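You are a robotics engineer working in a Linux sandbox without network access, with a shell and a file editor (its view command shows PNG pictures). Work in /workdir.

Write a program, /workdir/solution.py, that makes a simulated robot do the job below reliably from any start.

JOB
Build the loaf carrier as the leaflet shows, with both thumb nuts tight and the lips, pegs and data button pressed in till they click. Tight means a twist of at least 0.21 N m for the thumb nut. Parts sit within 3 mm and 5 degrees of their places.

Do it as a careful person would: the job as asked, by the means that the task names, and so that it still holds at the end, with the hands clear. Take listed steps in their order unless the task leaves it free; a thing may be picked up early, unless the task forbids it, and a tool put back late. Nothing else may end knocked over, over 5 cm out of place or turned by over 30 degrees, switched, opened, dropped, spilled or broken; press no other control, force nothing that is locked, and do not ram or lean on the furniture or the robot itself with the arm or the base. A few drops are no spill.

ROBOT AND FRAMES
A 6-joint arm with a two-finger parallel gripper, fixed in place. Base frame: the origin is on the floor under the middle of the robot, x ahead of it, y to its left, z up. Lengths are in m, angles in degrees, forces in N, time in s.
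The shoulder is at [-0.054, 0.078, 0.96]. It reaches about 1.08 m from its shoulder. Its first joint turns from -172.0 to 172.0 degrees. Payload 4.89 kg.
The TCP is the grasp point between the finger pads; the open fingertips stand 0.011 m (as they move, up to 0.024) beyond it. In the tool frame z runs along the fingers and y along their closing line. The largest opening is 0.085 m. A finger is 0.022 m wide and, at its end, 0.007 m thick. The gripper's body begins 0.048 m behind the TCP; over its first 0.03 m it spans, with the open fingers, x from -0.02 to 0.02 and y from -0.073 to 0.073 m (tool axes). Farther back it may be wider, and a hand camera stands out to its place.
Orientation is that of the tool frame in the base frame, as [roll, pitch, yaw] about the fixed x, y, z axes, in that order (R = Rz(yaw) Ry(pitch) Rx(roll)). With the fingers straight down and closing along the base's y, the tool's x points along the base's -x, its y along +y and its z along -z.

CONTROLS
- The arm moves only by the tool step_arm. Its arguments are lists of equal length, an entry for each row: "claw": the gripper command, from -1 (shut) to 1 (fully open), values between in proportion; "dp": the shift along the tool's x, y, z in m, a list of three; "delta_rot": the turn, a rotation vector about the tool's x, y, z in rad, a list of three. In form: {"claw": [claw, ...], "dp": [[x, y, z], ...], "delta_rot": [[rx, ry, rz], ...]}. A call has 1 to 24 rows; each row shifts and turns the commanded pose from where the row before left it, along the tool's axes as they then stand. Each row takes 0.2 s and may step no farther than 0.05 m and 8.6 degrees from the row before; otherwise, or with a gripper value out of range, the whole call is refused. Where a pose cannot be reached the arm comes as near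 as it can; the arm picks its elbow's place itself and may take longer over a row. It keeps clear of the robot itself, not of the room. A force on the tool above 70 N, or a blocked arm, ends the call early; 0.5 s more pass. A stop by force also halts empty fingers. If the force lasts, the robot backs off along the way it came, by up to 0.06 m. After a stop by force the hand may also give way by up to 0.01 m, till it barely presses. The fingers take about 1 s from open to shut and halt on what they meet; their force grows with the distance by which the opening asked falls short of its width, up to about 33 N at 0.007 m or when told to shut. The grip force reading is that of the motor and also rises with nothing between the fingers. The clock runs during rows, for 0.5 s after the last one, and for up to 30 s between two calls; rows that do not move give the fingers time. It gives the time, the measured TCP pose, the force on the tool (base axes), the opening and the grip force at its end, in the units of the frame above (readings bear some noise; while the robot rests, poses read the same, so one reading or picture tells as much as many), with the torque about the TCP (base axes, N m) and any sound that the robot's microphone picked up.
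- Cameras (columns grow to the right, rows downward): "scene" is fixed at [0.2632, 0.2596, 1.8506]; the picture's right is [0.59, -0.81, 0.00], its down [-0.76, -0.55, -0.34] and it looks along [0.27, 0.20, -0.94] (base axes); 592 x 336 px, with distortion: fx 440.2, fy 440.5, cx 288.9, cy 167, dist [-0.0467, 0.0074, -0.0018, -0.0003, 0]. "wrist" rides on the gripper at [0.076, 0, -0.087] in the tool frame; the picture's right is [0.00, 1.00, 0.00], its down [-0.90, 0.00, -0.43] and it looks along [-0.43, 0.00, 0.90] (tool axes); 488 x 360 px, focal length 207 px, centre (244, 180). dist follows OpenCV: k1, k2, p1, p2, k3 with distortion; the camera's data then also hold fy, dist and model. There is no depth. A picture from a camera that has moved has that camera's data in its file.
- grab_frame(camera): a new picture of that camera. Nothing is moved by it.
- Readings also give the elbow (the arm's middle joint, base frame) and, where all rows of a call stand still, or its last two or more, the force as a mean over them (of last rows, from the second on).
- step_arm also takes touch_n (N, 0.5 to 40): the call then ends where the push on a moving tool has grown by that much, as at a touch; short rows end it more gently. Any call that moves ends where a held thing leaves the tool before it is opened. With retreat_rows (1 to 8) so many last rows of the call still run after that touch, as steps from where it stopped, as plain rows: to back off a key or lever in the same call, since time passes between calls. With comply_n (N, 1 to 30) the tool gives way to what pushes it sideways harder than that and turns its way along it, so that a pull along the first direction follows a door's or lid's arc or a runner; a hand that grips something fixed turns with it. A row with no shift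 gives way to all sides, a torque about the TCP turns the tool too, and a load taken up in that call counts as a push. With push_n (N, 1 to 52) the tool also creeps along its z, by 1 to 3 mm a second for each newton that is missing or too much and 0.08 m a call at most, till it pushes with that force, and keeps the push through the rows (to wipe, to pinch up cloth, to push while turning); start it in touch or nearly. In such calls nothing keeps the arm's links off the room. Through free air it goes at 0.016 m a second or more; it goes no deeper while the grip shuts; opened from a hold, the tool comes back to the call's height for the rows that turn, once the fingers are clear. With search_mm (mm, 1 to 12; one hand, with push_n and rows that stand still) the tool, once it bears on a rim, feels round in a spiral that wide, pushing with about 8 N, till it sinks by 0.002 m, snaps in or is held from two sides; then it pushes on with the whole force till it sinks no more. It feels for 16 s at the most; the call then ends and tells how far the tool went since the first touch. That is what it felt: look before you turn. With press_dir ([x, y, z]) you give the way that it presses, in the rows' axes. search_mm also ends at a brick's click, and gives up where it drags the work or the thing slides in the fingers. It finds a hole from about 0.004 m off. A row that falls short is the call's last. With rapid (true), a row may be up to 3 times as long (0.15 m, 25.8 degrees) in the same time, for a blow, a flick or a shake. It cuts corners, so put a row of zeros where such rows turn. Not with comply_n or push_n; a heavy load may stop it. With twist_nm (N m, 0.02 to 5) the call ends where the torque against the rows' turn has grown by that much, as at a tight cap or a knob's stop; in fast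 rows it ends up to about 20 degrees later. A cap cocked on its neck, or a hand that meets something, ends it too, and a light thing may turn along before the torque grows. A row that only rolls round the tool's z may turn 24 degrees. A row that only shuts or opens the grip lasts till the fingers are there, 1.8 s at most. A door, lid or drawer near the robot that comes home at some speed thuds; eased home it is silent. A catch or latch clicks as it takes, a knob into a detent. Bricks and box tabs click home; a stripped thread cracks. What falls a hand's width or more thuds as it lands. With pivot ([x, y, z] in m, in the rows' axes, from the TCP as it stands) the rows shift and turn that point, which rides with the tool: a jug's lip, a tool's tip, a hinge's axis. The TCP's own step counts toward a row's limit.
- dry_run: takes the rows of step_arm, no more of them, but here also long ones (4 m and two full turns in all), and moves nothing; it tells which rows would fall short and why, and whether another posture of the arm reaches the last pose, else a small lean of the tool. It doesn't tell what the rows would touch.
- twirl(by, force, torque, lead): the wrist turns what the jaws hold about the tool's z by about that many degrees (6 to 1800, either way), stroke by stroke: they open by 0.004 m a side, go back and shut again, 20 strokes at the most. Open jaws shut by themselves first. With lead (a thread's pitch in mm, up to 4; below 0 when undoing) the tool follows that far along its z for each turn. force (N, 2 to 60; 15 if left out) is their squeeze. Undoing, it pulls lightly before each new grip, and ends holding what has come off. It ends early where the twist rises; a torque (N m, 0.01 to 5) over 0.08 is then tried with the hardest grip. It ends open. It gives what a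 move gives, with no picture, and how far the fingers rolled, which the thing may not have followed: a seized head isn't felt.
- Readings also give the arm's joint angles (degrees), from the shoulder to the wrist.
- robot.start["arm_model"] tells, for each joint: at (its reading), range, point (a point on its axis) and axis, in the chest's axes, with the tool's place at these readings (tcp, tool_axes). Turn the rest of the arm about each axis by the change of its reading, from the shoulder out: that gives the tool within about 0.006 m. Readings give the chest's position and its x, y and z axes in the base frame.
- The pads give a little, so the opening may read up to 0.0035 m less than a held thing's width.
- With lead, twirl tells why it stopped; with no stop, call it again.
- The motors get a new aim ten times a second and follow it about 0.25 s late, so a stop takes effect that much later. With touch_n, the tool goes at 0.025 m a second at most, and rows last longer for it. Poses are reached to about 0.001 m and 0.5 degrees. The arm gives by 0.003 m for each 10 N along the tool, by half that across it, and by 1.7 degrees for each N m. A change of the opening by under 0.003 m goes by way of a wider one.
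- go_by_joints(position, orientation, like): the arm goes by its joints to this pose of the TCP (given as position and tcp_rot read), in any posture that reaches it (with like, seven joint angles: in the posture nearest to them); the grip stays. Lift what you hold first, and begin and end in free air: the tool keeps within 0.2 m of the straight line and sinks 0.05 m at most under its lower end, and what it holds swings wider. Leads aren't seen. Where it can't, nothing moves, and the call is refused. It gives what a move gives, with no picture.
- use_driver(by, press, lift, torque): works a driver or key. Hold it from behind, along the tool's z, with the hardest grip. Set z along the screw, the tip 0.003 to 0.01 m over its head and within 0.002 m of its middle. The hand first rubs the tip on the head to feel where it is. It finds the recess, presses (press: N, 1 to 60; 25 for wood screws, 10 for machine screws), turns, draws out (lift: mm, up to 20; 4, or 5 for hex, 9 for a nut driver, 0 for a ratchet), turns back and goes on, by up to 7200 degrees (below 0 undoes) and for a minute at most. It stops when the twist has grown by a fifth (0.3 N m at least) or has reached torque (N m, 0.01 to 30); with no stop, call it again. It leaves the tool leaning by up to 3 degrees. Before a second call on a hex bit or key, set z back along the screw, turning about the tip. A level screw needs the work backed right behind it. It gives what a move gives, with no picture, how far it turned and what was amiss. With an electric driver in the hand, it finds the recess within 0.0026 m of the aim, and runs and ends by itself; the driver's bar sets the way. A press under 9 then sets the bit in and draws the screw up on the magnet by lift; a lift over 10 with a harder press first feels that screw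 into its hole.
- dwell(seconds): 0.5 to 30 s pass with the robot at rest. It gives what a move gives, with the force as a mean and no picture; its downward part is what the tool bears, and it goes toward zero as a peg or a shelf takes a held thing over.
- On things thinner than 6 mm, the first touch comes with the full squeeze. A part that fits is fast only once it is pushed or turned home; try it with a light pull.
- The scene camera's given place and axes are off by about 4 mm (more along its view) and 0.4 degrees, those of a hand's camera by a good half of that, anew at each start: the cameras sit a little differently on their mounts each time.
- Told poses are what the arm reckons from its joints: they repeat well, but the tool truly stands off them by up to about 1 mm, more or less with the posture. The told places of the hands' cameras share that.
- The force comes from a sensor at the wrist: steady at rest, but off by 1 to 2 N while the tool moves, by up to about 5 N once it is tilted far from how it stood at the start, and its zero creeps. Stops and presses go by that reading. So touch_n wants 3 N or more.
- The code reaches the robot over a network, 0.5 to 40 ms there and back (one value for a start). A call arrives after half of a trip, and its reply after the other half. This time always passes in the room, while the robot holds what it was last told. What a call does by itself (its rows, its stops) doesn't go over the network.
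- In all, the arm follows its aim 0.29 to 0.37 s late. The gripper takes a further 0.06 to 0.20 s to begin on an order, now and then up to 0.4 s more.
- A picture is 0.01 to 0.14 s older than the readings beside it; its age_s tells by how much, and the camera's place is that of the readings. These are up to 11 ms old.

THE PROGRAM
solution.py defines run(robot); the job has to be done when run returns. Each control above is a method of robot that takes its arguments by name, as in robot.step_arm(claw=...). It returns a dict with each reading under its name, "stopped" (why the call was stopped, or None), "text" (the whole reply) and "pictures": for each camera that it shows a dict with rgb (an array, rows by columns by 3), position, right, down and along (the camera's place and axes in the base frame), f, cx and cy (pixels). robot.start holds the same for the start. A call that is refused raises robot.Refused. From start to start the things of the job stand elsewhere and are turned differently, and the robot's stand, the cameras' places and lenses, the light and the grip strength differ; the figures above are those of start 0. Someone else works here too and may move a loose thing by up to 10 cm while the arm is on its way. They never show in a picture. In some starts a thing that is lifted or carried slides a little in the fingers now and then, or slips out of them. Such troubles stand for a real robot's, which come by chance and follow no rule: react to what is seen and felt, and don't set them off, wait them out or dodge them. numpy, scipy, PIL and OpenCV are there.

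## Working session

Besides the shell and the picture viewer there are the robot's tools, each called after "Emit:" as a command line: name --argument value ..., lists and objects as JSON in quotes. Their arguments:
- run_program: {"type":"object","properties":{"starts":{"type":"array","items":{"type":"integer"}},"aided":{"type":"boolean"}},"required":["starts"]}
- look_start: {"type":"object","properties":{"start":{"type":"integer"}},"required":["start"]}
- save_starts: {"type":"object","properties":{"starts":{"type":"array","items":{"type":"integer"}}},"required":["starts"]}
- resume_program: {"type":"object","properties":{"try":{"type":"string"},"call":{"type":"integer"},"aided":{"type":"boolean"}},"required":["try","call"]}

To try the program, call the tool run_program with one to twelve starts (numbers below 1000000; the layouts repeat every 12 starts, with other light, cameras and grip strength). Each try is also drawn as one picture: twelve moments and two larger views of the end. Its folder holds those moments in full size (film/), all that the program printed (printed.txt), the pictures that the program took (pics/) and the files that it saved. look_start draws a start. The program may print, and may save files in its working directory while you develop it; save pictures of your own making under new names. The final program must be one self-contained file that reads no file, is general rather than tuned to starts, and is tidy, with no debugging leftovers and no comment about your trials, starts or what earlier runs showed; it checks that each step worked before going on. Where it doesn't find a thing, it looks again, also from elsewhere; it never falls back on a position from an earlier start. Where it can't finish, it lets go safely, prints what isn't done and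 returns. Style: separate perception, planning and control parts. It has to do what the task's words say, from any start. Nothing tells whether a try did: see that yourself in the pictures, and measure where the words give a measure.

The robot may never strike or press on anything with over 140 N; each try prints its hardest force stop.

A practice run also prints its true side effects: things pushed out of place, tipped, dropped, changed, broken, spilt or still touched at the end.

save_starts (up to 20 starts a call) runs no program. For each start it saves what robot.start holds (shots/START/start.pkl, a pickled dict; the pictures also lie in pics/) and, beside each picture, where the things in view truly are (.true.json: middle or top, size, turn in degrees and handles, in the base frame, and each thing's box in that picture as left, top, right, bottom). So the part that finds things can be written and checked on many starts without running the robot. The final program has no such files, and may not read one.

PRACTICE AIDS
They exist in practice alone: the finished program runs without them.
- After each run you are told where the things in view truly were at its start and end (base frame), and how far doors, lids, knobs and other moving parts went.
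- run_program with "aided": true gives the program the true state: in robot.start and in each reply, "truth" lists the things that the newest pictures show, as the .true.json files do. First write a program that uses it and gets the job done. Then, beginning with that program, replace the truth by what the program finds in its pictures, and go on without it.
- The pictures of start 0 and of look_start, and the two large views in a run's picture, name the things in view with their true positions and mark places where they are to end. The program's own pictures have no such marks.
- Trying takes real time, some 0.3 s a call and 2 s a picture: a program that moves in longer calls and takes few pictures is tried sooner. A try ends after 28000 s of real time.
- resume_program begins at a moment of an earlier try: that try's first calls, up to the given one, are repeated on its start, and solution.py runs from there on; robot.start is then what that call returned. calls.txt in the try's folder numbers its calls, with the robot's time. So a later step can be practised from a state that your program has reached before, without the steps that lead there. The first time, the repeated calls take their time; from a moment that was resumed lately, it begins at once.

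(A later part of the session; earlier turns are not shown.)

```bash
cd /workdir && cat src/30_fit.py src/40_find.py
```

```text
# ======================================================================
# Perception, part 1: pictures and the fitting of shapes to them
# ======================================================================

class Thing:
    """A thing in the room. While it is held, `grip` is its pose in the tool frame."""

    def __init__(self, kind, T, shape=None):
        self.kind, self.T, self.shape = kind, T, shape or SHAPES[kind]
        self.grip = None
        self.place = None           # its pose on the floor, once it is mounted
        self.fast = False           # clicked in or screwed tight, if it needs to be
        self.match = 0.0            # how well the pictures agreed with it the last time
        self.doubt = 0.4            # a poorer match than this calls for a closer look
        self.failed = set()         # the holds that have not worked on it where it lies

    @property
    def p(self):
        return self.T[:3, 3]

    @property
    def middle(self):
        return apply(self.T, self.shape.middle)

    def pose_in(self, view):
        return self.T if self.grip is None else view.tool @ self.grip

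    def solids(self, view=None):
        return self.shape.solids.moved(self.T if view is None else self.pose_in(view))


class Mount:
    """How the hand's camera truly sits, relative to its told pose."""

    def __init__(self):
        self.error = np.eye(4)


class View:
    """One picture of the hand's camera with the tool's pose and opening."""

    def __init__(self, picture, tool, opening, mount):
        axes = np.stack([picture[k] for k in ('right', 'down', 'along')], 1)
        self.told = pose(picture['position'], Rotation.from_matrix(axes).as_matrix())
        self.tool, self.opening, self.mount = tool, round(float(opening), 4), mount
        self.f, self.centre = picture['f'], np.array([picture['cx'], picture['cy']]) - PIXEL_ORIGIN
        self.rgb = np.ascontiguousarray(picture['rgb'][:, :, :3])
        self.size = np.array(self.rgb.shape[1::-1])
        self._slopes = self._hand = self.colours = None

    @property
    def camera(self):
        return self.told @ self.mount.error

    @property
    def eye(self):
        return self.camera[:3, 3]

    def project(self, points):
        """Pixel coordinates and depth."""
        q = apply(inverse(self.camera), points)
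        depth = np.maximum(q[..., 2], 1e-3)
        return self.centre + self.f * q[..., :2] / depth[..., None], q[..., 2]

    def rays(self, pixels):
        xy = (np.asarray(pixels, float) - self.centre) / self.f
        return np.concatenate([xy, np.ones_like(xy[..., :1])], -1) @ self.camera[:3, :3].T

    def on_level(self, pixels, z):
        d = self.rays(pixels)
        return self.eye + d * ((z - self.eye[2]) / np.minimum(d[..., 2], -1e-3))[..., None]

    def inside(self, pixels, depth, border=4):
        return (depth > 0.02) & ((pixels > border) & (pixels < self.size - 1 - border)).all(axis=-1)

    def hand(self):
        """The hand's solids in the base frame."""
        return Solids.join([finger_solids(self.opening), PALM]).moved(self.tool)

    def hand_mask(self):
        """The pixels that the hand covers, with a rim."""
        if self._hand is None:
            self._hand = self.cover(self.hand().grown(0.002))
        return self._hand

    def cover(self, solids):
        """The pixels that some solids cover."""
        mask = np.zeros(self.rgb.shape[:2], np.uint8)
        a = np.arange(12) * np.pi / 6
        ring = np.stack([np.cos(a), np.sin(a)], 1)
        drum = np.array([(x, y, z) for x, y in ring for z in (-1, 1)])
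        cube = np.array(list(itertools.product((-1, 1), repeat=3)))
        to_camera = inverse(self.camera)
        for T, half, is_round in zip(solids.frames, solids.halves, solids.rounds):
            q = apply(to_camera @ T, half * (drum if is_round else cube))
            front, behind = q[q[:, 2] > 0.01], q[q[:, 2] <= 0.01, None]
            if len(front):
                cut = front + (behind - front) * (front[:, 2:] - 0.01) / (front - behind)[..., 2:]
                q = np.vstack([front, cut.reshape(-1, 3)])
                pixels = self.centre + self.f * q[:, :2] / q[:, 2:]
                cv2.fillConvexPoly(mask, cv2.convexHull(np.round(pixels * 4).astype(np.int32)), 1,
                                   shift=2)
        return mask > 0

    def slopes(self, pixels, normals):
        """The colour's slope across and along edges with the given normals."""
        if self._slopes is None:
            image = self.rgb.astype(np.float32)
            self._slopes = [ndimage.gaussian_filter(image, (0.8, 0.8, 0), order=order)
                            for order in ((0, 1, 0), (1, 0, 0))]
        gx, gy = (sample(g, pixels, cv2.INTER_CUBIC) for g in self._slopes)
        nx, ny = normals[..., :1], normals[..., 1:]
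        return gx * nx + gy * ny, gy * nx - gx * ny


PIXEL_ORIGIN = 0.5


def sample(image, pixels, method=cv2.INTER_LINEAR):
    shape = pixels.shape[:-1]
    flat = pixels.reshape(-1, 2).astype(np.float32)
    count = len(flat)
    flat = np.concatenate([flat, np.zeros((-count % 256 or (0 if count else 256), 2), np.float32)])
    out = cv2.remap(image, flat.reshape(-1, 256, 2), None, method)
    return out.reshape((-1,) + image.shape[2:])[:count].reshape(shape + image.shape[2:])


class Edges:
    """The edge points of one thing that one view should show."""

    def __init__(self, thing, view, others):
        self.thing, self.view = thing, view
        T, eye = thing.pose_in(view), view.eye
        local, tangents, inward = thing.shape.outline(apply(inverse(T), eye))
        points = apply(T, local)
        pixels, depth = view.project(points)
        keep = np.flatnonzero(view.inside(pixels, depth))
        if len(keep) and thing.shape is not PADS:
            nearer = points[keep] + 0.0012 * unit(eye - points[keep])
            blockers = [thing.solids(view).grown(-0.0002)]
            blockers += [o.solids(view).grown(0.0003) for o in others if o is not thing]
            blockers.append(view.hand().grown(0.0012))
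            keep = keep[~Solids.join(blockers).hide(eye, nearer)]
        points, pixels = points[keep], pixels[keep]
        along = view.project(points + 1e-4 * tangents[keep] @ T[:3, :3].T)[0] - pixels
        self.normals = unit(along)[:, ::-1] * (1, -1)
        into = view.project(points + 1e-4 * inward[keep] @ T[:3, :3].T)[0] - pixels
        self.dark_side = np.sign((into * self.normals).sum(axis=1)) * inward[keep].any(axis=1)
        self.local = local[keep]
        self.weight = self._distinctness(pixels)
        if thing.grip is not None and thing.shape is not PADS:
            self.weight *= 0.4 + 1.6 * self.normals[:, 1] ** 2      # a slide moves the cross edges

    def _distinctness(self, pixels):
        """Edges with a parallel one close beside them blur together and count little."""
        weight = np.ones(len(pixels))
        if len(pixels) > 1:
            i, j = cKDTree(pixels).query_pairs(5.0, output_type='ndarray').T
            across = np.abs(((pixels[i] - pixels[j]) * self.normals[i]).sum(axis=1))
            parallel = np.abs((self.normals[i] * self.normals[j]).sum(axis=1)) > 0.97
            close = parallel & (across > 0.5) & (across < 2.8)
            close &= (self.dark_side[i] == 0) | (self.dark_side[j] == 0)
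            weight[i[close]] = weight[j[close]] = 0.15
        return weight

    def __len__(self):
        return len(self.local)

    def strength(self, pixels):
        """Edge strength at pixels (..., point, 2), zero where the edge runs another way."""
        across, along = self.view.slopes(pixels, self.normals)
        size = np.sqrt((across ** 2).mean(axis=-1))
        wrong = self.dark_side * across.mean(axis=-1) > 0
        return np.where(wrong | (np.sqrt((along ** 2).mean(axis=-1)) > 0.9 * size), 0, size)

    def scores(self, poses):
        """For each pose of the thing, how many of the points lie on edges of the picture."""
        points = self.local @ poses[:, :3, :3].transpose(0, 2, 1) + poses[:, None, :3, 3]
        s = self.strength(self.view.project(points)[0])
        return (np.maximum(s - 0.8, 0) / (s + 2.5)) @ self.weight

    def match(self, radius):
        """Looks along each normal for the picture's edge."""
        pixels = self.view.project(apply(self.thing.pose_in(self.view), self.local))[0]
        steps = np.arange(-radius - 0.5, radius + 0.51, 0.5)
        s = self.strength(pixels + steps[:, None, None] * self.normals)
        peak = (s[1:-1] >= s[:-2]) & (s[1:-1] > s[2:]) & (s[1:-1] > 1.5)
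        merit = peak * np.sqrt(s[1:-1]) * np.exp(-(steps[1:-1, None] / radius) ** 2)
        k, n = merit.argmax(axis=0) + 1, np.arange(len(self))
        a, b, c = s[k - 1, n], s[k, n], s[k + 1, n]
        offset = steps[k] + 0.25 * np.clip((a - c) / np.minimum(a - 2 * b + c, -1e-6), -1, 1)
        self.target = pixels + offset[:, None] * self.normals
        self.found = merit.max(axis=0) > 0
        self.trust = self.found * self.weight * np.minimum(b / 8, 1) ** 2
        self.offset = offset

    def equations(self):
        """Residuals (pixels) and their slopes by the thing's pose and by the camera's."""
        view, T = self.view, self.thing.pose_in(self.view)
        points = apply(T, self.local)
        q = apply(inverse(view.camera), points)
        xy = q[:, :2] / q[:, 2:]
        residual = ((view.centre + view.f * xy - self.target) * self.normals).sum(axis=1)
        d = np.column_stack([self.normals, -(self.normals * xy).sum(axis=1)]) * view.f / q[:, 2:]
        d_local = d @ view.camera[:3, :3].T @ T[:3, :3]
        return (residual, np.hstack([d_local, np.cross(self.local, d_local)]),
                -np.hstack([d, np.cross(q, d)]))


def nudged(T, step):
    return T @ pose(step[:3], Rotation.from_rotvec(step[3:]).as_matrix())


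def difference(T0, T):
    D = inverse(T0) @ T
    return np.r_[D[:3, 3], Rotation.from_matrix(D[:3, :3]).as_rotvec()]


def freedom(shift, angle, axes=None, pivot=(0, 0, 0)):
    """Prior information on a pose: how far (m, degrees) it may move along and about
    some axes through a pivot, both given in the thing's own frame."""
    sigma = np.r_[np.broadcast_to(shift, 3), np.radians(np.broadcast_to(angle, 3))]
    A = np.eye(3) if axes is None else np.asarray(axes).T
    to_axes = np.block([[A, -A @ np.cross(np.eye(3), pivot)], [np.zeros((3, 3)), A]])
    scaled = to_axes / np.maximum(sigma, 1e-6)[:, None]
    return scaled.T @ scaled


def on_bench(thing, shift=0.02, spin=20.0, rise=0.0, tilt=0.0):
    """Prior for a thing that can slide and spin on a level surface."""
    return freedom((shift, shift, rise), (tilt, tilt, spin), axes=thing.T[:3, :3].T,
                   pivot=apply(inverse(thing.T), thing.middle))


EDGE_NOISE = 0.8        # pixels; generous, as neighbouring points err alike


def fit(priors, views, others=(), radii=(5, 3, 2, 1.5), mount=None):
    """Moves the things in `priors` till their edges lie on those in the views.
    With `mount` the camera's seat is fitted too."""
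    things = list(priors)
    slot = {t: slice(6 * i, 6 * i + 6) for i, t in enumerate(things)}
    n = 6 * len(things) + 6
    seat = slice(n - 6, n)
    state = lambda t: t.T if t.grip is None else t.grip
    first = {t: state(t) for t in things}
    everything = list(dict.fromkeys([*others, *things]))
    for round_, radius in enumerate(radii):
        if round_ % 2 == 0:
            edges = [Edges(t, v, everything) for v in views for t in things]
            edges = [e for e in edges if len(e)]
        for e in edges:
            e.match(radius)
        for _ in range(3):
            H, g = np.zeros((n, n)), np.zeros(n)
            for t in things:
                H[slot[t], slot[t]] = priors[t]
                g[slot[t]] = priors[t] @ difference(first[t], state(t))
            H[seat, seat] = freedom(0.003, 0.4) if mount else np.eye(6)
            if mount:
                g[seat] = H[seat, seat] @ difference(np.eye(4), mount.error)
            for e in edges:
                residual, by_thing, by_camera = e.equations()
                w = e.trust / (1 + (residual / (0.3 * radius)) ** 2) / EDGE_NOISE ** 2
                J = np.hstack([by_thing, by_camera * bool(mount)])
                index = np.r_[slot[e.thing], seat]
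                H[np.ix_(index, index)] += J.T @ (w[:, None] * J)
                g[index] += J.T @ (w * residual)
            step = -np.linalg.solve(H, g)
            for t in things:
                if t.grip is None:
                    t.T = nudged(t.T, step[slot[t]])
                else:
                    t.grip = nudged(t.grip, step[slot[t]])
            if mount:
                mount.error = nudged(mount.error, step[seat])


def grid(*spans):
    """All combinations of offsets, from (reach, step) for each of the six coordinates."""
    ticks = [np.arange(-round(reach / step), round(reach / step) + 1) * step if reach else [0.0]
             for reach, step in spans]
    return np.array(list(itertools.product(*ticks)))


def motions(offsets, pivot):
    """Rigid motions about a pivot, from rows of shifts (m) and rotation vectors (degrees)."""
    M = np.tile(np.eye(4), (len(offsets), 1, 1))
    M[:, :3, :3] = Rotation.from_rotvec(np.radians(offsets[:, 3:])).as_matrix()
    M[:, :3, 3] = pivot + offsets[:, :3] - M[:, :3, :3] @ pivot
    return M


def scores(thing, views, others, moves):
    """How many of a thing's edge points lie on edges after each of some moves (given in the
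    tool frame if it is held), and how many points there are."""
    total, count = np.zeros(len(moves)), 0.0
    for view in views:
        edges = Edges(thing, view, others)
        if len(edges):
            poses = moves @ thing.T if thing.grip is None else view.tool @ moves @ thing.grip
            total += np.concatenate([edges.scores(part) for part in
                                     np.array_split(poses, len(poses) * len(edges) // 200000 + 1)])
            count += edges.weight.sum()
    return total, max(count, 1.0)


def sweep(thing, views, others, moves, penalty=0.0):
    """Makes the best of some moves. Returns the share of the points that then lie on edges."""
    total, count = scores(thing, views, others, moves)
    best = np.argmax(total - penalty)
    if thing.grip is None:
        thing.T = moves[best] @ thing.T
    else:
        thing.grip = moves[best] @ thing.grip
    return total[best] / count


# ======================================================================
# Perception, part 2: finding things by their colours and outlines
# ======================================================================

UNKNOWN, GREEN, LIGHT, GREY, DARK, RED, YELLOW, BLUE, OTHER = range(9)
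COLOURS = {'floor': [LIGHT], 'rail': [LIGHT, BLUE], 'rod rack': [GREY], 'leaflet': [LIGHT],
           'plate rack': [GREY], 'rest': [GREY, DARK], 'lip': [LIGHT],
           'divider': [BLUE], 'end plate': [LIGHT], 'rod': [GREY, DARK, LIGHT, OTHER],
           'nut': [DARK], 'peg': [RED], 'button': [YELLOW]}
< truncated lines 328-375 >
...rs at some points; UNKNOWN for those that are hidden."""
        pixels, depth = view.project(points)
        keep = view.inside(pixels, depth)
        keep[keep] = ~blockers.hide(view.eye, points[keep])
        found = np.full(len(points), UNKNOWN)
        found[keep] = self.of(view)[tuple(np.round(pixels[keep]).astype(int).T[::-1])]
        return found

    def agreement(self, thing, views, others):
        """How well the colours on a thing are the ones that it should have, from 0 to 1."""
        blockers = Solids.join(o.solids() for o in others if o is not thing)
        points = apply(thing.T, thing.shape.skin[::len(thing.shape.skin) // 300 + 1])
        points += 0.15 * (thing.middle - points)
        found = np.concatenate([self.at(view, points, blockers) for view in views])
        share = np.isin(found, COLOURS[thing.kind]).sum() / max((found != UNKNOWN).sum(), 30)
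        wrong = seen = 0
        for view, (*pair, normal, differ) in itertools.product(views, MARKS.get(thing.kind, ())):
            pair = apply(thing.T, pair)
            if (angle_between(thing.T[:3, :3] @ normal, view.eye - pair[0]) < 50
                    and self.at(view, pair, blockers).all()):
                a, b = np.log(sample(view.rgb, view.project(pair)[0]) + 4.0)
                seen += 1
                wrong += (np.abs(a - b).max() > 0.25) != differ
        return min(share / 0.65, 1) * (1 - 0.4 * wrong / (seen + 1))

    def likeness(self, thing, views, others):
        """How well a thing's edges and colours agree with the views, from 0 to 1."""
        return sweep(thing, views, others, STAY) * self.agreement(thing, views, others)


LOW = BENCH_Z + PLATE       # most things on the bench have their top near this height


class Overview:
    """What several views show of a level plane, seen from above."""

    def __init__(self, views, colours, level, low, high, cell):
        self.low, self.cell = np.array(low, float), cell
        self.size = tuple(np.ceil((np.array(high) - low) / cell).astype(int))
        points = np.dstack([self.place(np.moveaxis(np.indices(self.size), 0, 2)),
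                            np.full(self.size, level)])
        self.votes = np.zeros((OTHER + 1,) + self.size, np.float32)
        for view, picture in zip(views, colours):
            pixels, depth = view.project(points)
            seen = np.nonzero(view.inside(pixels, depth))
            column, row = np.round(pixels[seen]).astype(int).T
            weight = (0.3 / np.linalg.norm(points[seen] - view.eye, axis=1)) ** 3
            self.votes[(picture[row, column],) + seen] += weight
        self.seen = self.votes[UNKNOWN + 1:].sum(axis=0)

    def place(self, index):
        return self.low + self.cell * np.asarray(index)

    def share(self, colours):
        return self.votes[colours].sum(axis=0) / (self.seen + 0.02)

    def bench(self):
        """The outline of the largest green area."""
        green = ndimage.binary_opening(self.share([GREEN]) > 0.5, iterations=2)
        labels, _ = ndimage.label(green)
        largest = labels == np.bincount(labels[green]).argmax()
        return cv2.convexHull(self.place(np.argwhere(largest)).astype(np.float32))

    def peaks(self, colours, inside, around, yaws):
        """Spots where a pattern of points has the colours inside and lacks them around;
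        best first, as (score, point, yaw)."""
        share = self.share(colours)
        reach = int(np.linalg.norm(around, axis=1).max() / self.cell) + 2
        best, best_yaw = np.zeros(self.size, np.float32), np.zeros(self.size)
        for yaw in yaws:
            kernel = np.zeros((2 * reach + 1,) * 2, np.float32)
            for points, weight in ((inside, 1.0), (around, -0.8)):
                index = np.round(points @ turn(Z, yaw)[:2, :2].T / self.cell).astype(int) + reach
                np.add.at(kernel, tuple(index.T), weight / len(points))
            score = cv2.filter2D(share, -1, kernel, borderType=cv2.BORDER_CONSTANT)
            best_yaw[score > best] = yaw
            best = np.maximum(best, score)
        top = np.argwhere((best == ndimage.maximum_filter(best, int(0.024 / self.cell) | 1)) & (best > 0.1))
        return sorted(((best[tuple(i)], self.place(i), best_yaw[tuple(i)]) for i in top),
                      key=lambda peak: -peak[0])


@lru_cache(maxsize=None)
def footprint(kind, up):
    """Points inside and around what a resting part covers, and the yaws worth trying."""
    if kind == 'leaflet':
        points = grid((0.04, 0.004), (0.24, 0.004))
        on = (points[:, 0] > 0.015) & (np.abs(points[:, 1]) < 0.2)
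        return points[on], points[points[:, 0] < -0.003], np.arange(-180, 180, 4)
    T = resting(kind, up, (0, 0))
    skin = apply(T, SHAPES[kind].skin)[:, :2]
    half = np.abs(skin).max(axis=0)
    points = grid((half[0] + 0.012, 0.002), (half[1] + 0.012, 0.002))
    far = np.maximum(cKDTree(skin).query(points)[0], 0)
    step = np.clip(0.3 / half.max(), 2, 15)
    return (points[far < 0.0036], points[(far > 0.005) & (far < 0.012)],
            [0] if is_upright_round(kind, up) else np.arange(-90, 90, step))


def within(outline, point):
    """How far a point lies inside an outline."""
    return cv2.pointPolygonTest(outline, (float(point[0]), float(point[1])), True)


def nearest_views(views, point, count):
    """The views that show a point from nearest by."""
    def shows(view):
        pixel, depth = view.project(point)
        return view.inside(pixel, depth, 10) and not view.hand_mask()[int(pixel[1]), int(pixel[0])]
    return sorted(filter(shows, views), key=lambda v: np.linalg.norm(v.eye - point))[:count]


def slid(reach, step, rise=0.0, spin=0.0, tilt=0.0):
    """Offsets for a sweep; the angles go in steps of a third of their reach."""
    return grid((reach, step), (reach, step), (rise, step), (tilt, tilt / 2), (tilt, tilt / 2),
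                (spin, spin / 3))


def directions(count):
    """Directions spread evenly over the sphere."""
    z = 1 - (2 * np.arange(count) + 1) / count
    a = np.arange(count) * np.pi * (3 - np.sqrt(5))
    return np.stack([np.sqrt(1 - z * z) * np.cos(a), np.sqrt(1 - z * z) * np.sin(a), z], 1)


STAY = np.eye(4)[None]
POOR_MATCH, GOOD_MATCH, FINE_MATCH = 0.3, 0.5, 0.6


class Finder:
    """Finds things in a set of views."""

    def __init__(self, palette, views, known):
        self.palette, self.views, self.known = palette, views, known

    def overview(self, low, high, cell, level=LOW):
        colours = [self.palette.unexplained(v, self.known) for v in self.views]
        return Overview(self.views, colours, level, low, high, cell)

    def fixture(self, kind, shape, overview, bench):
        """The pose of a large thing that lies flat on the bench; None if it is not seen."""
        colours = COLOURS[kind] + {'rod rack': [DARK], 'plate rack': [DARK, BLUE, LIGHT]}.get(kind, [])
        peaks = [p for p in overview.peaks(colours, *footprint(kind, (0, 0, 1)))
                 if within(bench, p[1]) > 0.02]
        level = BENCH_Z + {'leaflet': 0, 'rail': REST_HEIGHT}.get(kind, PLATE)
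        reach = 0.04 if kind == 'leaflet' else 0.009
        found = []
        for score, point, yaw in peaks[:2]:
            for flip in (0,) if kind in ('rail', 'leaflet') else (0, 180):
                thing = Thing(kind, pose((*point, level), turn(Z, yaw + flip)), shape)
                sweep(thing, self.views, self.known, motions(slid(reach, reach / 4, spin=3), thing.middle))
                fit({thing: on_bench(thing, rise=0.0005)}, self.views, self.known, (4, 2.5, 1.5))
                found.append((score * sweep(thing, self.views, self.known, STAY), thing.T))
        match, T = max(found, key=lambda f: f[0], default=(0, None))
        return pose((*T[:2, 3], level), turn(Z, heading(T[:3, 0]))) if match > 0.15 else None

    def parts(self, kind, count, overview, bench):
        """Up to `count` loose parts of a kind, the best matches first."""
        peaks = []
        for up, rank in RESTS[kind]:
            if up.sum() > 0:
                peaks += [(score - 0.15 * rank, point) for score, point, _ in
                          overview.peaks(COLOURS[kind], *footprint(kind, tuple(up)))]
        spots, found = [], []
        for _, point in sorted(peaks, key=lambda peak: -peak[0]):
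            if within(bench, point) > 0 and all(np.linalg.norm(point - s) > 0.02 for s in spots):
                spots.append(point)
        tries = count + 4
        for point in spots:
            if not tries or sum(t.match > GOOD_MATCH for t in found) >= count:
                break
            if all(t.solids().distance([(*point, t.middle[2])])[0] > 0.004 for t in found):
                tries -= 1
                thing = self.identify(kind, point)
                if thing and thing.match > POOR_MATCH:
                    rivals = [t for t in found if overlap(thing, [t]) > 0.003]
                    if all(t.match < thing.match for t in rivals):
                        found = [t for t in found if t not in rivals] + [thing]
        return sorted(found, key=lambda t: -t.match)[:count]

    def identify(self, kind, point):
        """Works out how a part lies that is seen near a point of the bench."""
        views = nearest_views(self.views, np.r_[point, LOW], 5)
        if not views:
            return None
        colours = [self.palette.unexplained(v, self.known) for v in views]
        others = self._around(point, views)
        options = []
        for level, (up, _) in itertools.product(levels(point, others), RESTS[kind]):
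            low, high = SHAPES[kind].extent(rotation_between(up, Z))
            reach = (high - low).max() / 2 + 0.04
            local = Overview(views, colours, level + 0.7 * (high - low)[2], point - reach,
                             point + reach, 0.002)
            peaks = [p for p in local.peaks(COLOURS[kind], *footprint(kind, tuple(up)))
                     if np.linalg.norm(p[1] - point) < 0.025]
            for (_, centre, yaw), flip in itertools.product(peaks[:1], flips(kind, up)):
                thing = Thing(kind, resting(kind, up, centre, yaw + flip, level))
                spin = 0 if is_upright_round(kind, up) else min(24, 0.25 / reach ** 1.5 / 2)
                moves = motions(slid(0.0075, 0.0015, spin=spin), thing.middle)
                options.append((sweep(thing, views, others, moves), thing))
        options = [t for _, t in sorted(options, key=lambda o: -o[0])[:4]]
        for thing in options:
            fit({thing: on_bench(thing, 0.003, 5, 0.0005)}, views, others, (2, 1.5, 1.2))
            self.rate(thing, views, others)
        best = max(options, key=lambda t: t.match, default=None)
        if best and POOR_MATCH / 2 < best.match < FINE_MATCH:
            leaning = self._leaning(best, views, others)
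            if leaning.match > best.match + 0.08:
                return leaning
        return best

    def _leaning(self, guess, views, others):
        """The best match among the poses in which a part leans on something."""
        kind, options = guess.kind, []
        if kind in STUBBY:
            turns = [turn(Z, heading(d)) @ turn(Y, angle_between(d, Z)) for d in directions(90)]
        else:
            along = guess.T[:3, np.argmax(np.ptp(guess.shape.skin, axis=0))]
            turns = [turn(np.cross(along, Z) + 1e-6 * X, a) @ turn(along, b) @ guess.T[:3, :3]
                     for a in range(-30, 31, 5) for b in ((0,) if kind == 'rod' else (-30, 0, 30))]
        for R in turns:
            thing = Thing(kind, pose(guess.middle - R @ guess.shape.middle, R))
            moves = motions(slid(0.005, 0.0025, rise=0.005 if kind in STUBBY else 0.02), thing.middle)
            options.append((sweep(thing, views[:3], others, moves), thing))
        options = [t for _, t in sorted(options, key=lambda o: -o[0])[:5]]
        for thing in options:
            for reach, angle in ((0.003, 10), (0.001, 4)):
                sweep(thing, views, others, motions(slid(reach, reach / 2, reach), thing.middle))
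                sweep(thing, views, others, motions(grid(*[(0, 1)] * 3, *[(angle, angle / 2)] * 3),
                                                    thing.middle))
            fit({thing: freedom(0.003, 6, pivot=thing.shape.middle)}, views, others, (2, 1.5, 1.2))
            if kind in ROUND:
                axis = thing.T[:3, 2]
                thing.T = pose(thing.p, turn(Z, heading(axis)) @ turn(Y, angle_between(axis, Z)))
            self.rate(thing, views, others)
        return max(options, key=lambda t: t.match)

    def _around(self, point, views):
        """The known things that are near a point or may hide it."""
        target = np.r_[point, LOW]
        rays = np.vstack([np.linspace(target, v.eye, 12) for v in views])
        return [t for t in self.known if t.solids().distance(rays).min() < 0.07]

    def rate(self, thing, views, others):
        """Sets a thing's `match`: how well its edges, its colours and the room it needs agree."""
        room = np.clip(1.3 - overlap(thing, others) / 0.006, 0.3, 1)
        thing.match = room * self.palette.likeness(thing, views, others)


def overlap(thing, others):
    """How deep a thing would stand in the bench or in other things."""
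    solids = Solids.join([BENCH] + [t.solids() for t in others if t is not thing])
    return max(0.0, -solids.near(thing.middle, 0.25).distance(apply(thing.T, thing.shape.skin)).min())


def levels(point, others):
    """The heights of the surfaces near a point that a part could rest on."""
    heights = [BENCH_Z]
    for thing in others:
        if thing.kind == 'rest' and np.linalg.norm(point - thing.p[:2]) < 0.08:
            heights.append(thing.p[2])
        if thing.kind in ('floor', 'rail', 'rod rack', 'plate rack', 'lip'):
            top = apply(thing.T, thing.shape.solids.subset([0]).skin(1.0))[:, 2].max()
            near = thing.solids().distance([(*point, top - 0.002)])[0]
            if near < 0.012 and all(abs(top - h) > 0.002 for h in heights):
                heights.append(top)
            if near < -0.0019 and thing.kind != 'lip' and inside_rim(thing, point) > 0.02:
                heights = [top]
    return heights


def inside_rim(thing, point):
    """How far a point lies inside the outline of a flat thing."""
    local = apply(inverse(thing.T), (*point, thing.p[2]))
    return (thing.shape.solids.halves[0, :2] - np.abs(local[:2])).min()


def is_upright_round(kind, up):
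    return kind in ROUND and abs(up[2]) > 0.9


def flips(kind, up):
    """The turns that leave a part's footprint about the same, but not the part."""
    return (0, 180) if kind == 'end plate' or (kind == 'divider' and up[1]) else (0,)


@lru_cache(maxsize=None)
def stocked(kind):
    """The shape of a rack together with the parts that stand in it."""
    shape = Shape().add(SHAPES[kind], np.eye(4))
    for part, slot in STOCK.get(kind, ()):
        shape.add(SHAPES[part], pose(slot))
    return shape
```

```bash
cd /workdir && cat src/45_scene.py src/50_reach.py
```

```text
# ======================================================================
# Perception, part 3: keeping track of the scene
# ======================================================================

class Scene:
    """What is believed to stand where."""

    def __init__(self, things=(), bench=None):
        self.things, self.bench = list(things), bench

    def loose(self, *kinds):
        return [t for t in self.things if t.kind in kinds and t.place is None]

    def mounted(self, *kinds):
        return [t for t in self.things if t.place is not None and t.kind in (kinds or PLACES)]

    def one(self, kind):
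        return next(iter(self.loose(kind)), None)

    @property
    def floor(self):
        return self.one('floor')

    def missing(self, kind):
        return len(PLACES[kind]) - len(self.loose(kind)) - len(self.mounted(kind))

    def free_places(self, kind):
        taken = [t.place for t in self.mounted(kind)]
        return [pose(p) for p in PLACES[kind] if not any(np.allclose(pose(p), T) for T in taken)]

    def free_slots(self, kind):
        """The rack that has slots for a kind of part, and those of them that are empty."""
        for name, slots in SLOTS.items():
            rack, poses = self.one(name), [pose(p) for k, p in slots if k == kind]
            if rack and poses:
                standing = [t.p for t in self.loose(kind) if t.grip is None]
                return rack, [T for T in poses if all(np.linalg.norm((rack.T @ T)[:3, 3] - p) > 0.01
                                                      for p in standing)]
        return None, []

    def mount(self, thing, place, fast=False):
        thing.place, thing.T = pose(place[:3, 3]), self.floor.T @ pose(place[:3, 3])
        thing.fast = fast or thing.kind not in SNAPS + ('nut',)

    def set_floor(self, T):
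        self.floor.T = T
        for thing in self.mounted():
            thing.T = T @ thing.place

    def assembly(self):
        """The floor with all that is fast on it as one thing, and the other things."""
        shape, fast = Shape().add(SHAPES['floor'], np.eye(4)), [t for t in self.mounted() if t.fast]
        for thing in fast:
            shape.add(thing.shape, thing.place)
        return (Thing('floor', self.floor.T, shape),
                [t for t in self.things if t is not self.floor and t not in fast])


FIXTURES = ('floor', 'rail', 'rod rack', 'plate rack', 'leaflet')
WORKSPACE = ((0.1, -1.1), (1.3, 1.2))
FLOOR_MATCH = 0.3
SEATED = 0.002
SLIDE_MARGIN = 0.035    # how much better a view has to agree with a slide than with none
PINCH = np.array([0, 0, 0.012])     # where the pads bear, in the tool frame


def unlikeliness(offsets, *sigmas):
    """A sweep's penalty for offsets that are large beside the expected ones."""
    return 0.3 * ((offsets / sigmas) ** 2).sum(axis=1)


class Eyes:
    """Takes pictures with the hand's camera and keeps the scene up to date with them."""

    def __init__(self, robot, arm, scene):
        self.robot, self.arm, self.scene, self.mount = robot, arm, scene, Mount()
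        first = View(robot.start['pictures']['wrist'], arm.tool, arm.opening, self.mount)
        self.seat = inverse(arm.tool) @ first.told
        self.palette = None

    def look(self):
        picture = self.robot.grab_frame(camera='wrist')['pictures']['wrist']
        view = View(picture, None, self.arm.opening, self.mount)
        view.tool = view.told @ inverse(self.seat)
        for thing in self.scene.things:
            thing.T = thing.pose_in(view)
        return view

    # ---- finding --------------------------------------------------------

    def find_fixtures(self, views):
        """Finds the bench and the large things on it. Returns the kinds that are still missing."""
        scene, self.palette = self.scene, Palette(views)
        finder = Finder(self.palette, views, scene.things)
        scene.bench = finder.overview(*WORKSPACE, 0.004).bench()
        for kind in FIXTURES:
            T = None if scene.one(kind) else finder.fixture(
                kind, stocked(kind), finder.overview(*WORKSPACE, 0.004), scene.bench)
            if T is not None:
                scene.things += [Thing(kind, T)] + [Thing('rest', T)] * (kind == 'rail')
                scene.things += [Thing(part, T @ pose(p)) for part, p in STOCK.get(kind, ())]
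        return [kind for kind in FIXTURES if not scene.one(kind)]

    def calibrate(self, views):
        """Fits the camera's seat to the open pads and the large things, then the others one by one."""
        pads = Thing('pads', views[0].tool, PADS)
        pads.grip = np.eye(4)
        offsets = grid((0.005, 0.0005), (0.005, 0.0005), (0.011, 0.001), *[(0, 1)] * 3)
        offsets[:, :3] = offsets[:, :3] @ self.seat[:3, :3].T
        sweep(pads, views[::3], (), motions(offsets, PINCH))
        self.mount.error = inverse(pads.grip @ self.seat) @ self.seat @ self.mount.error
        pads.grip = np.eye(4)
        large = self.scene.loose('floor', 'rod rack', 'plate rack', 'end plate')
        priors = {t: on_bench(t, rise=0.00005, tilt=0.01) for t in large}
        fit({pads: freedom(0, 0), **priors}, views, self.scene.things, (5, 3, 2, 2, 1.5, 1.5), self.mount)
        for thing in self.scene.things:
            if thing not in large:
                self.track(thing, nearest_views(views, thing.middle, 6), 0.006)

    def find_missing(self, views, least=POOR_MATCH):
        """Adds as many of the missing parts as the views show, and returns them."""
        scene, known = self.scene, len(self.scene.things)
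        finder = Finder(self.palette, views, scene.things)
        low, high = scene.bench.min(axis=0)[0] - 0.03, scene.bench.max(axis=0)[0] + 0.03
        for kind in PLACES:
            self._find_standing(kind, views)
            if scene.missing(kind):
                overview = finder.overview(low, high, 0.003)
                found = finder.parts(kind, scene.missing(kind), overview, scene.bench)
                scene.things += [t for t in found if t.match > least]
        return scene.things[known:]

    def _find_standing(self, kind, views):
        """Adds missing parts that stand in a rack or in a free place of the carrier."""
        scene = self.scene
        rack, slots = scene.free_slots(kind)
        places = [(rack, T) for T in slots]
        if all(not scene.free_places(k) for k in itertools.takewhile(lambda k: k != kind, PLACES)):
            places += [(scene.floor, T) for T in scene.free_places(kind)]
        for base, T in places:
            thing = Thing(kind, base.T @ T)
            near = nearest_views(views, thing.middle, 4)
            height = self.height(thing, near) if scene.missing(kind) and near else None
            if height is not None and thing.match > GOOD_MATCH:
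                scene.things.append(thing)
                if base is scene.floor:
                    scene.mount(thing, T)
                    thing.fast &= height < SEATED

    def reconsider(self, thing, views):
        """Checks a part against some views. It is found anew if it has moved a little,
        and struck off if it is not there."""
        scene, near = self.scene, nearest_views(views, thing.middle, 4)
        if not near:
            return
        if thing.place is not None:
            height = self.height(thing, near)
            if height is None:
                scene.things.remove(thing)
            elif height > SEATED:
                thing.fast = False
        elif self.track(thing, near) < FINE_MATCH + 0.05:
            scene.things.remove(thing)
            found = Finder(self.palette, views, scene.things).identify(thing.kind, thing.middle[:2])
            if found and found.match > thing.match + 0.03:
                thing.T, thing.match, thing.failed = found.T, found.match, set()
            if thing.match > POOR_MATCH:
                scene.things.append(thing)

    def find_floor(self, views):
        """Finds the floor anew after it has been moved far. Tells whether it was found."""
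        whole, others = self.scene.assembly()
        finder = Finder(self.palette, views, others)
        T = finder.fixture('floor', whole.shape, finder.overview(*WORKSPACE, 0.004), self.scene.bench)
        if T is not None:
            self.scene.set_floor(T)
        return T is not None

    # ---- tracking -------------------------------------------------------

    def track(self, thing, views, reach=0.004):
        """Corrects the pose of a thing that should be about where it is believed to be."""
        if not views:
            return 0.0
        size = np.linalg.norm(np.ptp(apply(thing.T, thing.shape.skin)[:, :2], axis=0))
        spin = 0 if thing.kind in ROUND and tilt(thing.T) < 8 else min(np.degrees(reach / size), 6)
        offsets = slid(reach, reach / 5, spin=spin)
        sweep(thing, views, self.scene.things, motions(offsets, thing.middle),
              unlikeliness(offsets, reach, reach, 1, 1, 1, spin + 0.01))
        fit({thing: on_bench(thing, 0.002, spin / 2, 0.0001, 0.02)}, views, self.scene.things,
            (1.5, 1.2))
        thing.match = self.palette.likeness(thing, views, self.scene.things)
        return thing.match

    def track_floor(self, views, reach=0.003, spin=0.15):
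        """Corrects the floor's pose; returns the share of its edges that were found."""
        whole, others = self.scene.assembly()
        offsets = slid(reach, min(reach / 4, 0.0015), spin=spin * (spin > 0.3))
        sweep(whole, views, others, motions(offsets, whole.p),
              unlikeliness(offsets, reach / 3, reach / 3, 1, 1, 1, spin))
        fit({whole: on_bench(whole, reach / 2, spin, 0.00003, 0.003)}, views, others,
            (2.5, 1.5, 1.2) if reach > 0.005 else (1.5, 1.2))
        match = sweep(whole, views, others, STAY)
        if match > FLOOR_MATCH:
            self.scene.set_floor(whole.T)
        return match

    def height(self, thing, views):
        """How far a part stands above its pose, up to its entry; None if it is not there."""
        probe, others = Thing(thing.kind, thing.T), [t for t in self.scene.things if t is not thing]
        offsets = grid((0.0008, 0.0008), (0.0008, 0.0008), (0.018, 0.0006), *[(0, 1)] * 3)
        offsets = offsets[(offsets[:, 2] > -0.002) & (offsets[:, 2] < ENTRY[thing.kind] + 0.001)]
        sweep(probe, views, others, motions(offsets, probe.p),
              unlikeliness(offsets, 0.0004, 0.0004, 0.01, 1, 1, 1))
        thing.match = self.palette.likeness(probe, views, others)
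        return probe.p[2] - thing.p[2] if thing.match > POOR_MATCH else None



class Grip:
    """Follows the pose of a held part in the fingers. The pads centre and square the part,
    so it can only shift and turn in the plane between them."""

    def __init__(self, thing):
        self.thing, self.start, self.views = thing, thing.grip, []
        self.touched = False        # whether it has been pushed against something since the last view

    def update(self, view):
        """Takes in a new view. Tells whether the part has slid since the one before."""
        thing = self.thing
        near = grid((0.002, 0.0004), (0, 1), (0.0008, 0.0004), (0, 1), (0.3, 0.3), (0, 1))
        far, cost = self._slides([v.tool for v in self.views[-1:] + [view]])
        cost = np.r_[unlikeliness(near, 0.006, 1, 0.004, 1, 2, 1), SLIDE_MARGIN + cost]
        moves = motions(np.vstack([near, far]), PINCH)
        total, count = scores(thing, [view], (), moves)
        best = np.argmax(total / count - cost)
        slid_ = best >= len(near)
        if slid_ or not self.views:
            self.start, self.views = moves[best] @ thing.grip, []
        self.views, self.touched = self.views[-2:] + [view], False
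        thing.grip = self.start
        prior = freedom((0.0005, 0.0002, 0.0005), (0.1, 0.5 if slid_ else 0.1, 0.2),
                        axes=thing.grip[:3, :3].T, pivot=apply(inverse(thing.grip), PINCH))
        fit({thing: prior}, self.views, (), (1.5, 1.2))
        if slid_:
            self.start = thing.grip
        thing.match = sweep(thing, [view], (), STAY)
        return slid_

    def _slides(self, tools):
        """The ways in which the part may have slid between some tool poses, and their costs.
        Its weight draws it down and turns it; a push may also drive it up."""
        downs = np.array([unit(-T[2, :3] * (1, 0, 1)) for T in tools])
        arm = apply(self.thing.grip, self.thing.shape.middle) - PINCH
        swing = min(0.4 + 300 * np.abs(np.cross(downs, arm)[:, 1]).max() + 6 * self.touched, 10)
        stray = 0.001 + 0.002 * np.linalg.norm(downs[0] - downs[-1])
        offsets = grid((2.5 * stray, 0.0007), (0, 1), (0.024, 0.0007), (0, 1),
                       (3 * swing, min(swing / 2, 0.7)), (0, 1))
        offsets = offsets[offsets[:, 2] > (-0.014 if self.touched else -0.001)]
        cost = unlikeliness(offsets, 8 * stray, 1, 0.1, 1, 8 * swing, 1)
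        down = unit(downs.sum(axis=0))
        offsets[:, :3] = offsets[:, :3] @ [np.cross(Y, down), Y, down]
        return offsets, cost


# ======================================================================
# Planning, part 1: what the arm can reach and where it can pass
# ======================================================================

class Chain:
    """Closed-form kinematics of the arm, in the elbow-up posture that it starts in."""

    ELBOW_FOLD = 150.0      # folded further, or with the wrist nearer the column than ...
    COLUMN_ROOM = 0.13      # ... this, the arm meets itself

    def __init__(self, start):
        model = start['arm_model']
        real = [i for i, axis in enumerate(model['axis']) if any(axis)]
        points, axes = np.array(model['point'])[real], unit(np.array(model['axis'])[real])
        across = lambda d: np.linalg.norm(d - (d @ axes[1]) * axes[1])
        self.base = points[0] + start['chest position']
        self.upper, self.fore = across(points[2] - points[1]), across(points[3] - points[2])
        self.offset = (points[4] - points[0]) @ axes[1]
        self.wrist = (points[4] - points[5]) @ axes[4]
        self.hand = (model['tcp'] - points[4]) @ axes[5]
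        limits = np.array(model['range'])[real] + (4.0, -4.0)
        limits[2, 1], limits[4] = self.ELBOW_FOLD, (20.0, 160.0)
        self.limits = np.radians(limits)

    @staticmethod
    def _plane(q1):
        """The unit vectors along and across the arm's plane."""
        c, s = np.cos(q1), np.sin(q1)
        return np.stack([c, s, 0 * c], -1), np.stack([-s, c, 0 * c], -1)

    def joints(self, poses):
        """Joint angles for tool poses, and the reach to spare (negative: not reachable)."""
        poses = np.reshape(poses, (-1, 4, 4))
        dot = lambda a, b: (a * b).sum(axis=1)
        x, z = poses[:, :3, 0], poses[:, :3, 2]
        centre = poses[:, :3, 3] - self.hand * z - self.base
        radius = np.maximum(np.hypot(centre[:, 0], centre[:, 1]), self.offset)
        q1 = np.arctan2(centre[:, 1], centre[:, 0]) - np.arcsin(self.offset / radius)
        u, v = self._plane(q1)
        n = unit(np.cross(z, v))
        out, up = dot(centre - self.wrist * n, u), (centre - self.wrist * n)[:, 2]
        far = np.hypot(out, up)
        q3 = np.arccos(np.clip((far ** 2 - self.upper ** 2 - self.fore ** 2)
                               / (2 * self.upper * self.fore), -1, 1))
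        q2 = np.arctan2(out, up) - np.arctan2(self.fore * np.sin(q3),
                                              self.upper + self.fore * np.cos(q3))
        q4 = wrap(q2 + q3 - np.arctan2(dot(n, u), n[:, 2]), 2 * np.pi) + np.pi / 2
        q5 = np.arccos(np.clip(dot(z, v), -1, 1))
        q6 = np.arctan2(-dot(x, np.cross(z, n)), -dot(x, n))
        q = np.stack([q1, q2, q3, q4, q5, q6], 1)
        inside = (q > self.limits[:, 0]) & (q < self.limits[:, 1])
        inside[:, 2] = q3 < self.limits[2, 1]
        fine = inside.all(axis=1) & (out > self.COLUMN_ROOM)
        return q, np.where(fine, self.upper + self.fore - far, -1.0)

    def spare(self, poses):
        return self.joints(poses)[1]

    def _links(self, q):
        u, v = self._plane(q[:, 0])
        way = lambda a: np.sin(a)[:, None] * u + np.cos(a)[:, None] * Z
        pitch = q[:, 1] + q[:, 2] - q[:, 3] + np.pi / 2
        elbow = self.base + self.upper * way(q[:, 1])
        end = elbow + self.fore * way(q[:, 1] + q[:, 2])
        z = np.sin(q[:, 4:5]) * way(pitch + np.pi / 2) + np.cos(q[:, 4:5]) * v
        return elbow, end, v, way(pitch), z

    def poses(self, q):
        _, end, v, n, z = self._links(q)
        x = -np.cos(q[:, 5:]) * n - np.sin(q[:, 5:]) * np.cross(z, n)
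        T = np.tile(np.eye(4), (len(q), 1, 1))
        T[:, :3, :3] = np.stack([x, np.cross(z, x), z], 2)
        T[:, :3, 3] = end + self.offset * v + self.wrist * n + self.hand * z
        return T

    BALL = 0.052

    def balls(self, q):
        """Centres of balls that cover the forearm and the wrist."""
        elbow, end, v, n, z = self._links(q)
        centre = end + self.offset * v + self.wrist * n
        chain = [elbow + s * (end - elbow) for s in np.linspace(0.3, 1, 7)]
        chain += [end + s * v for s in (-0.02, 0.05, 0.1, 0.15)]
        chain += [centre + s * n for s in (-0.125, -0.05, 0.02)]
        chain += [centre + s * z for s in (-0.025, 0.03, 0.07)]
        return np.stack(chain, 1)


class Cloud:
    """Points on a moving body, in bundles so that the far ones are dismissed at once."""

    def __init__(self, points, cell=0.025):
        self.points = points
        self.label = np.unique(np.floor(points / cell), axis=0, return_inverse=True)[1].ravel()
        count = np.bincount(self.label)
        self.centres = np.stack([np.bincount(self.label, c) / count for c in points.T], 1)
        self.radii = np.zeros(len(count))
        np.maximum.at(self.radii, self.label,
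                      np.linalg.norm(points - self.centres[self.label], axis=1))
        self.middle = points.mean(axis=0)
        self.size = np.linalg.norm(points - self.middle, axis=1).max()

    def clearance(self, T, solids, enough):
        """The least distance to the solids with the body at T, capped at `enough`."""
        solids = solids.near(apply(T, self.middle), self.size + enough)
        close = solids.distances(apply(T, self.centres)) - self.radii < enough
        if not close.any():
            return enough
        points = apply(T, self.points[close.any(axis=0)[self.label]])
        return min(enough, solids.subset(close.any(axis=1)).distance(points).min())


@lru_cache(maxsize=64)
def _hand_cloud(opening):
    fingers = finger_solids(opening)
    slim = fingers.frames[:, 2, 3] > fingertip_z(opening) - 0.03
    return Cloud(np.vstack([fingers.subset(slim).skin(0.004), fingers.subset(~slim).skin(0.007),
                            PALM.skin(0.009), CAMERA_BODY.skin(0.007)]))


def hand_cloud(opening):
    return _hand_cloud(round(float(opening), 3))


@lru_cache(maxsize=None)
def part_cloud(kind):
    return Cloud(SHAPES[kind].skin)


LEAST_SPARE = 0.004


class Space:
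    """The free space for the hand, with a given opening and load, among some things."""

    def __init__(self, chain, things, opening, load=None):
        self.chain, self.hand, self.load = chain, hand_cloud(opening), load
        self.solids = Solids.join([BENCH] + [t.solids() for t in things if t is not load])

    def opened(self, opening):
        other = copy.copy(self)
        other.hand = hand_cloud(opening)
        return other

    def clearance(self, tool, enough, with_load=True):
        q, spare = self.chain.joints(tool)
        if spare[0] < 0:
            return -1.0
        arm = self.solids.distance(self.chain.balls(q)[0]).min() - self.chain.BALL
        least = min(arm, self.hand.clearance(tool, self.solids, enough))
        if self.load is not None and with_load:
            cloud = part_cloud(self.load.kind)
            least = min(least, cloud.clearance(tool @ self.load.grip, self.solids, enough))
        return least

    def passes(self, path, wanted):
        order = np.argsort(np.arange(len(path)) % 4, kind='stable')
        return all(self.clearance(path[i], wanted + 1e-4) >= wanted for i in order)

    @staticmethod
    def line(start, goal, step=0.008):
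        distance, angle = gap(start, goal)
        count = int(max(distance / step, angle / 3, 1)) + 1
        return [blend(start, goal, s) for s in np.linspace(0, 1, count + 1)[1:]]

    def arc(self, start, goal):
        """The way on which all joints turn evenly."""
        (a, b), _ = self.chain.joints([start, goal])
        count = int(max(np.abs(b - a) @ (0.8, 0.6, 0.5, 0.3, 0.3, 0.2) / 0.012,
                        np.degrees(np.abs(b - a).max()) / 3)) + 2
        return list(self.chain.poses(a + np.linspace(0, 1, count + 1)[1:-1, None] * (b - a))) + [goal]

    def raised(self, tool, level):
        """The pose lifted to a level, and drawn in or out as far as the arm's reach asks."""
        inward = unit((self.chain.base - tool[:3, 3]) * (1, 1, 0))
        for by in itertools.chain(np.arange(0, 0.3, 0.01), np.arange(0, -0.2, -0.02)):
            T = shifted(tool, (level - tool[2, 3]) * Z + by * inward)
            if self.chain.spare(T)[0] > min(0.012, self.chain.spare(tool)[0]) - 1e-6:
                return T
        return None

    def route(self, start, goal):
        """Poses from start to goal: up, across and down again. None if there is no way."""
        near_ends = [min(0.005, self.clearance(T, 0.006) - 0.001) for T in (start, goal)]
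        distance, angle = gap(start, goal)
        if distance < 0.07 and angle < 40 and self.passes(self.line(start, goal), min(near_ends)):
            return self.line(start, goal)
        for wanted, rise in itertools.product((0.03, 0.012), np.arange(0, 0.3, 0.035)):
            level = max(start[2, 3], goal[2, 3]) + rise
            a, b = self.raised(start, level), self.raised(goal, level)
            if a is None or b is None:
                continue
            up, across, down = self.line(start, a), self.arc(a, b), self.line(b, goal)
            if (self.passes([a] + across, wanted) and self.passes(up, near_ends[0])
                    and self.passes(down, near_ends[1])):
                return up + across + down
        return None


def facing(yaw, lean=0.0):
    """The tool's orientation with the fingers down and leaning toward `yaw`;
    the camera rides on the opposite side."""
    return turn(Z, yaw) @ turn(Y, -lean) @ np.diag([-1.0, 1.0, -1.0])
```

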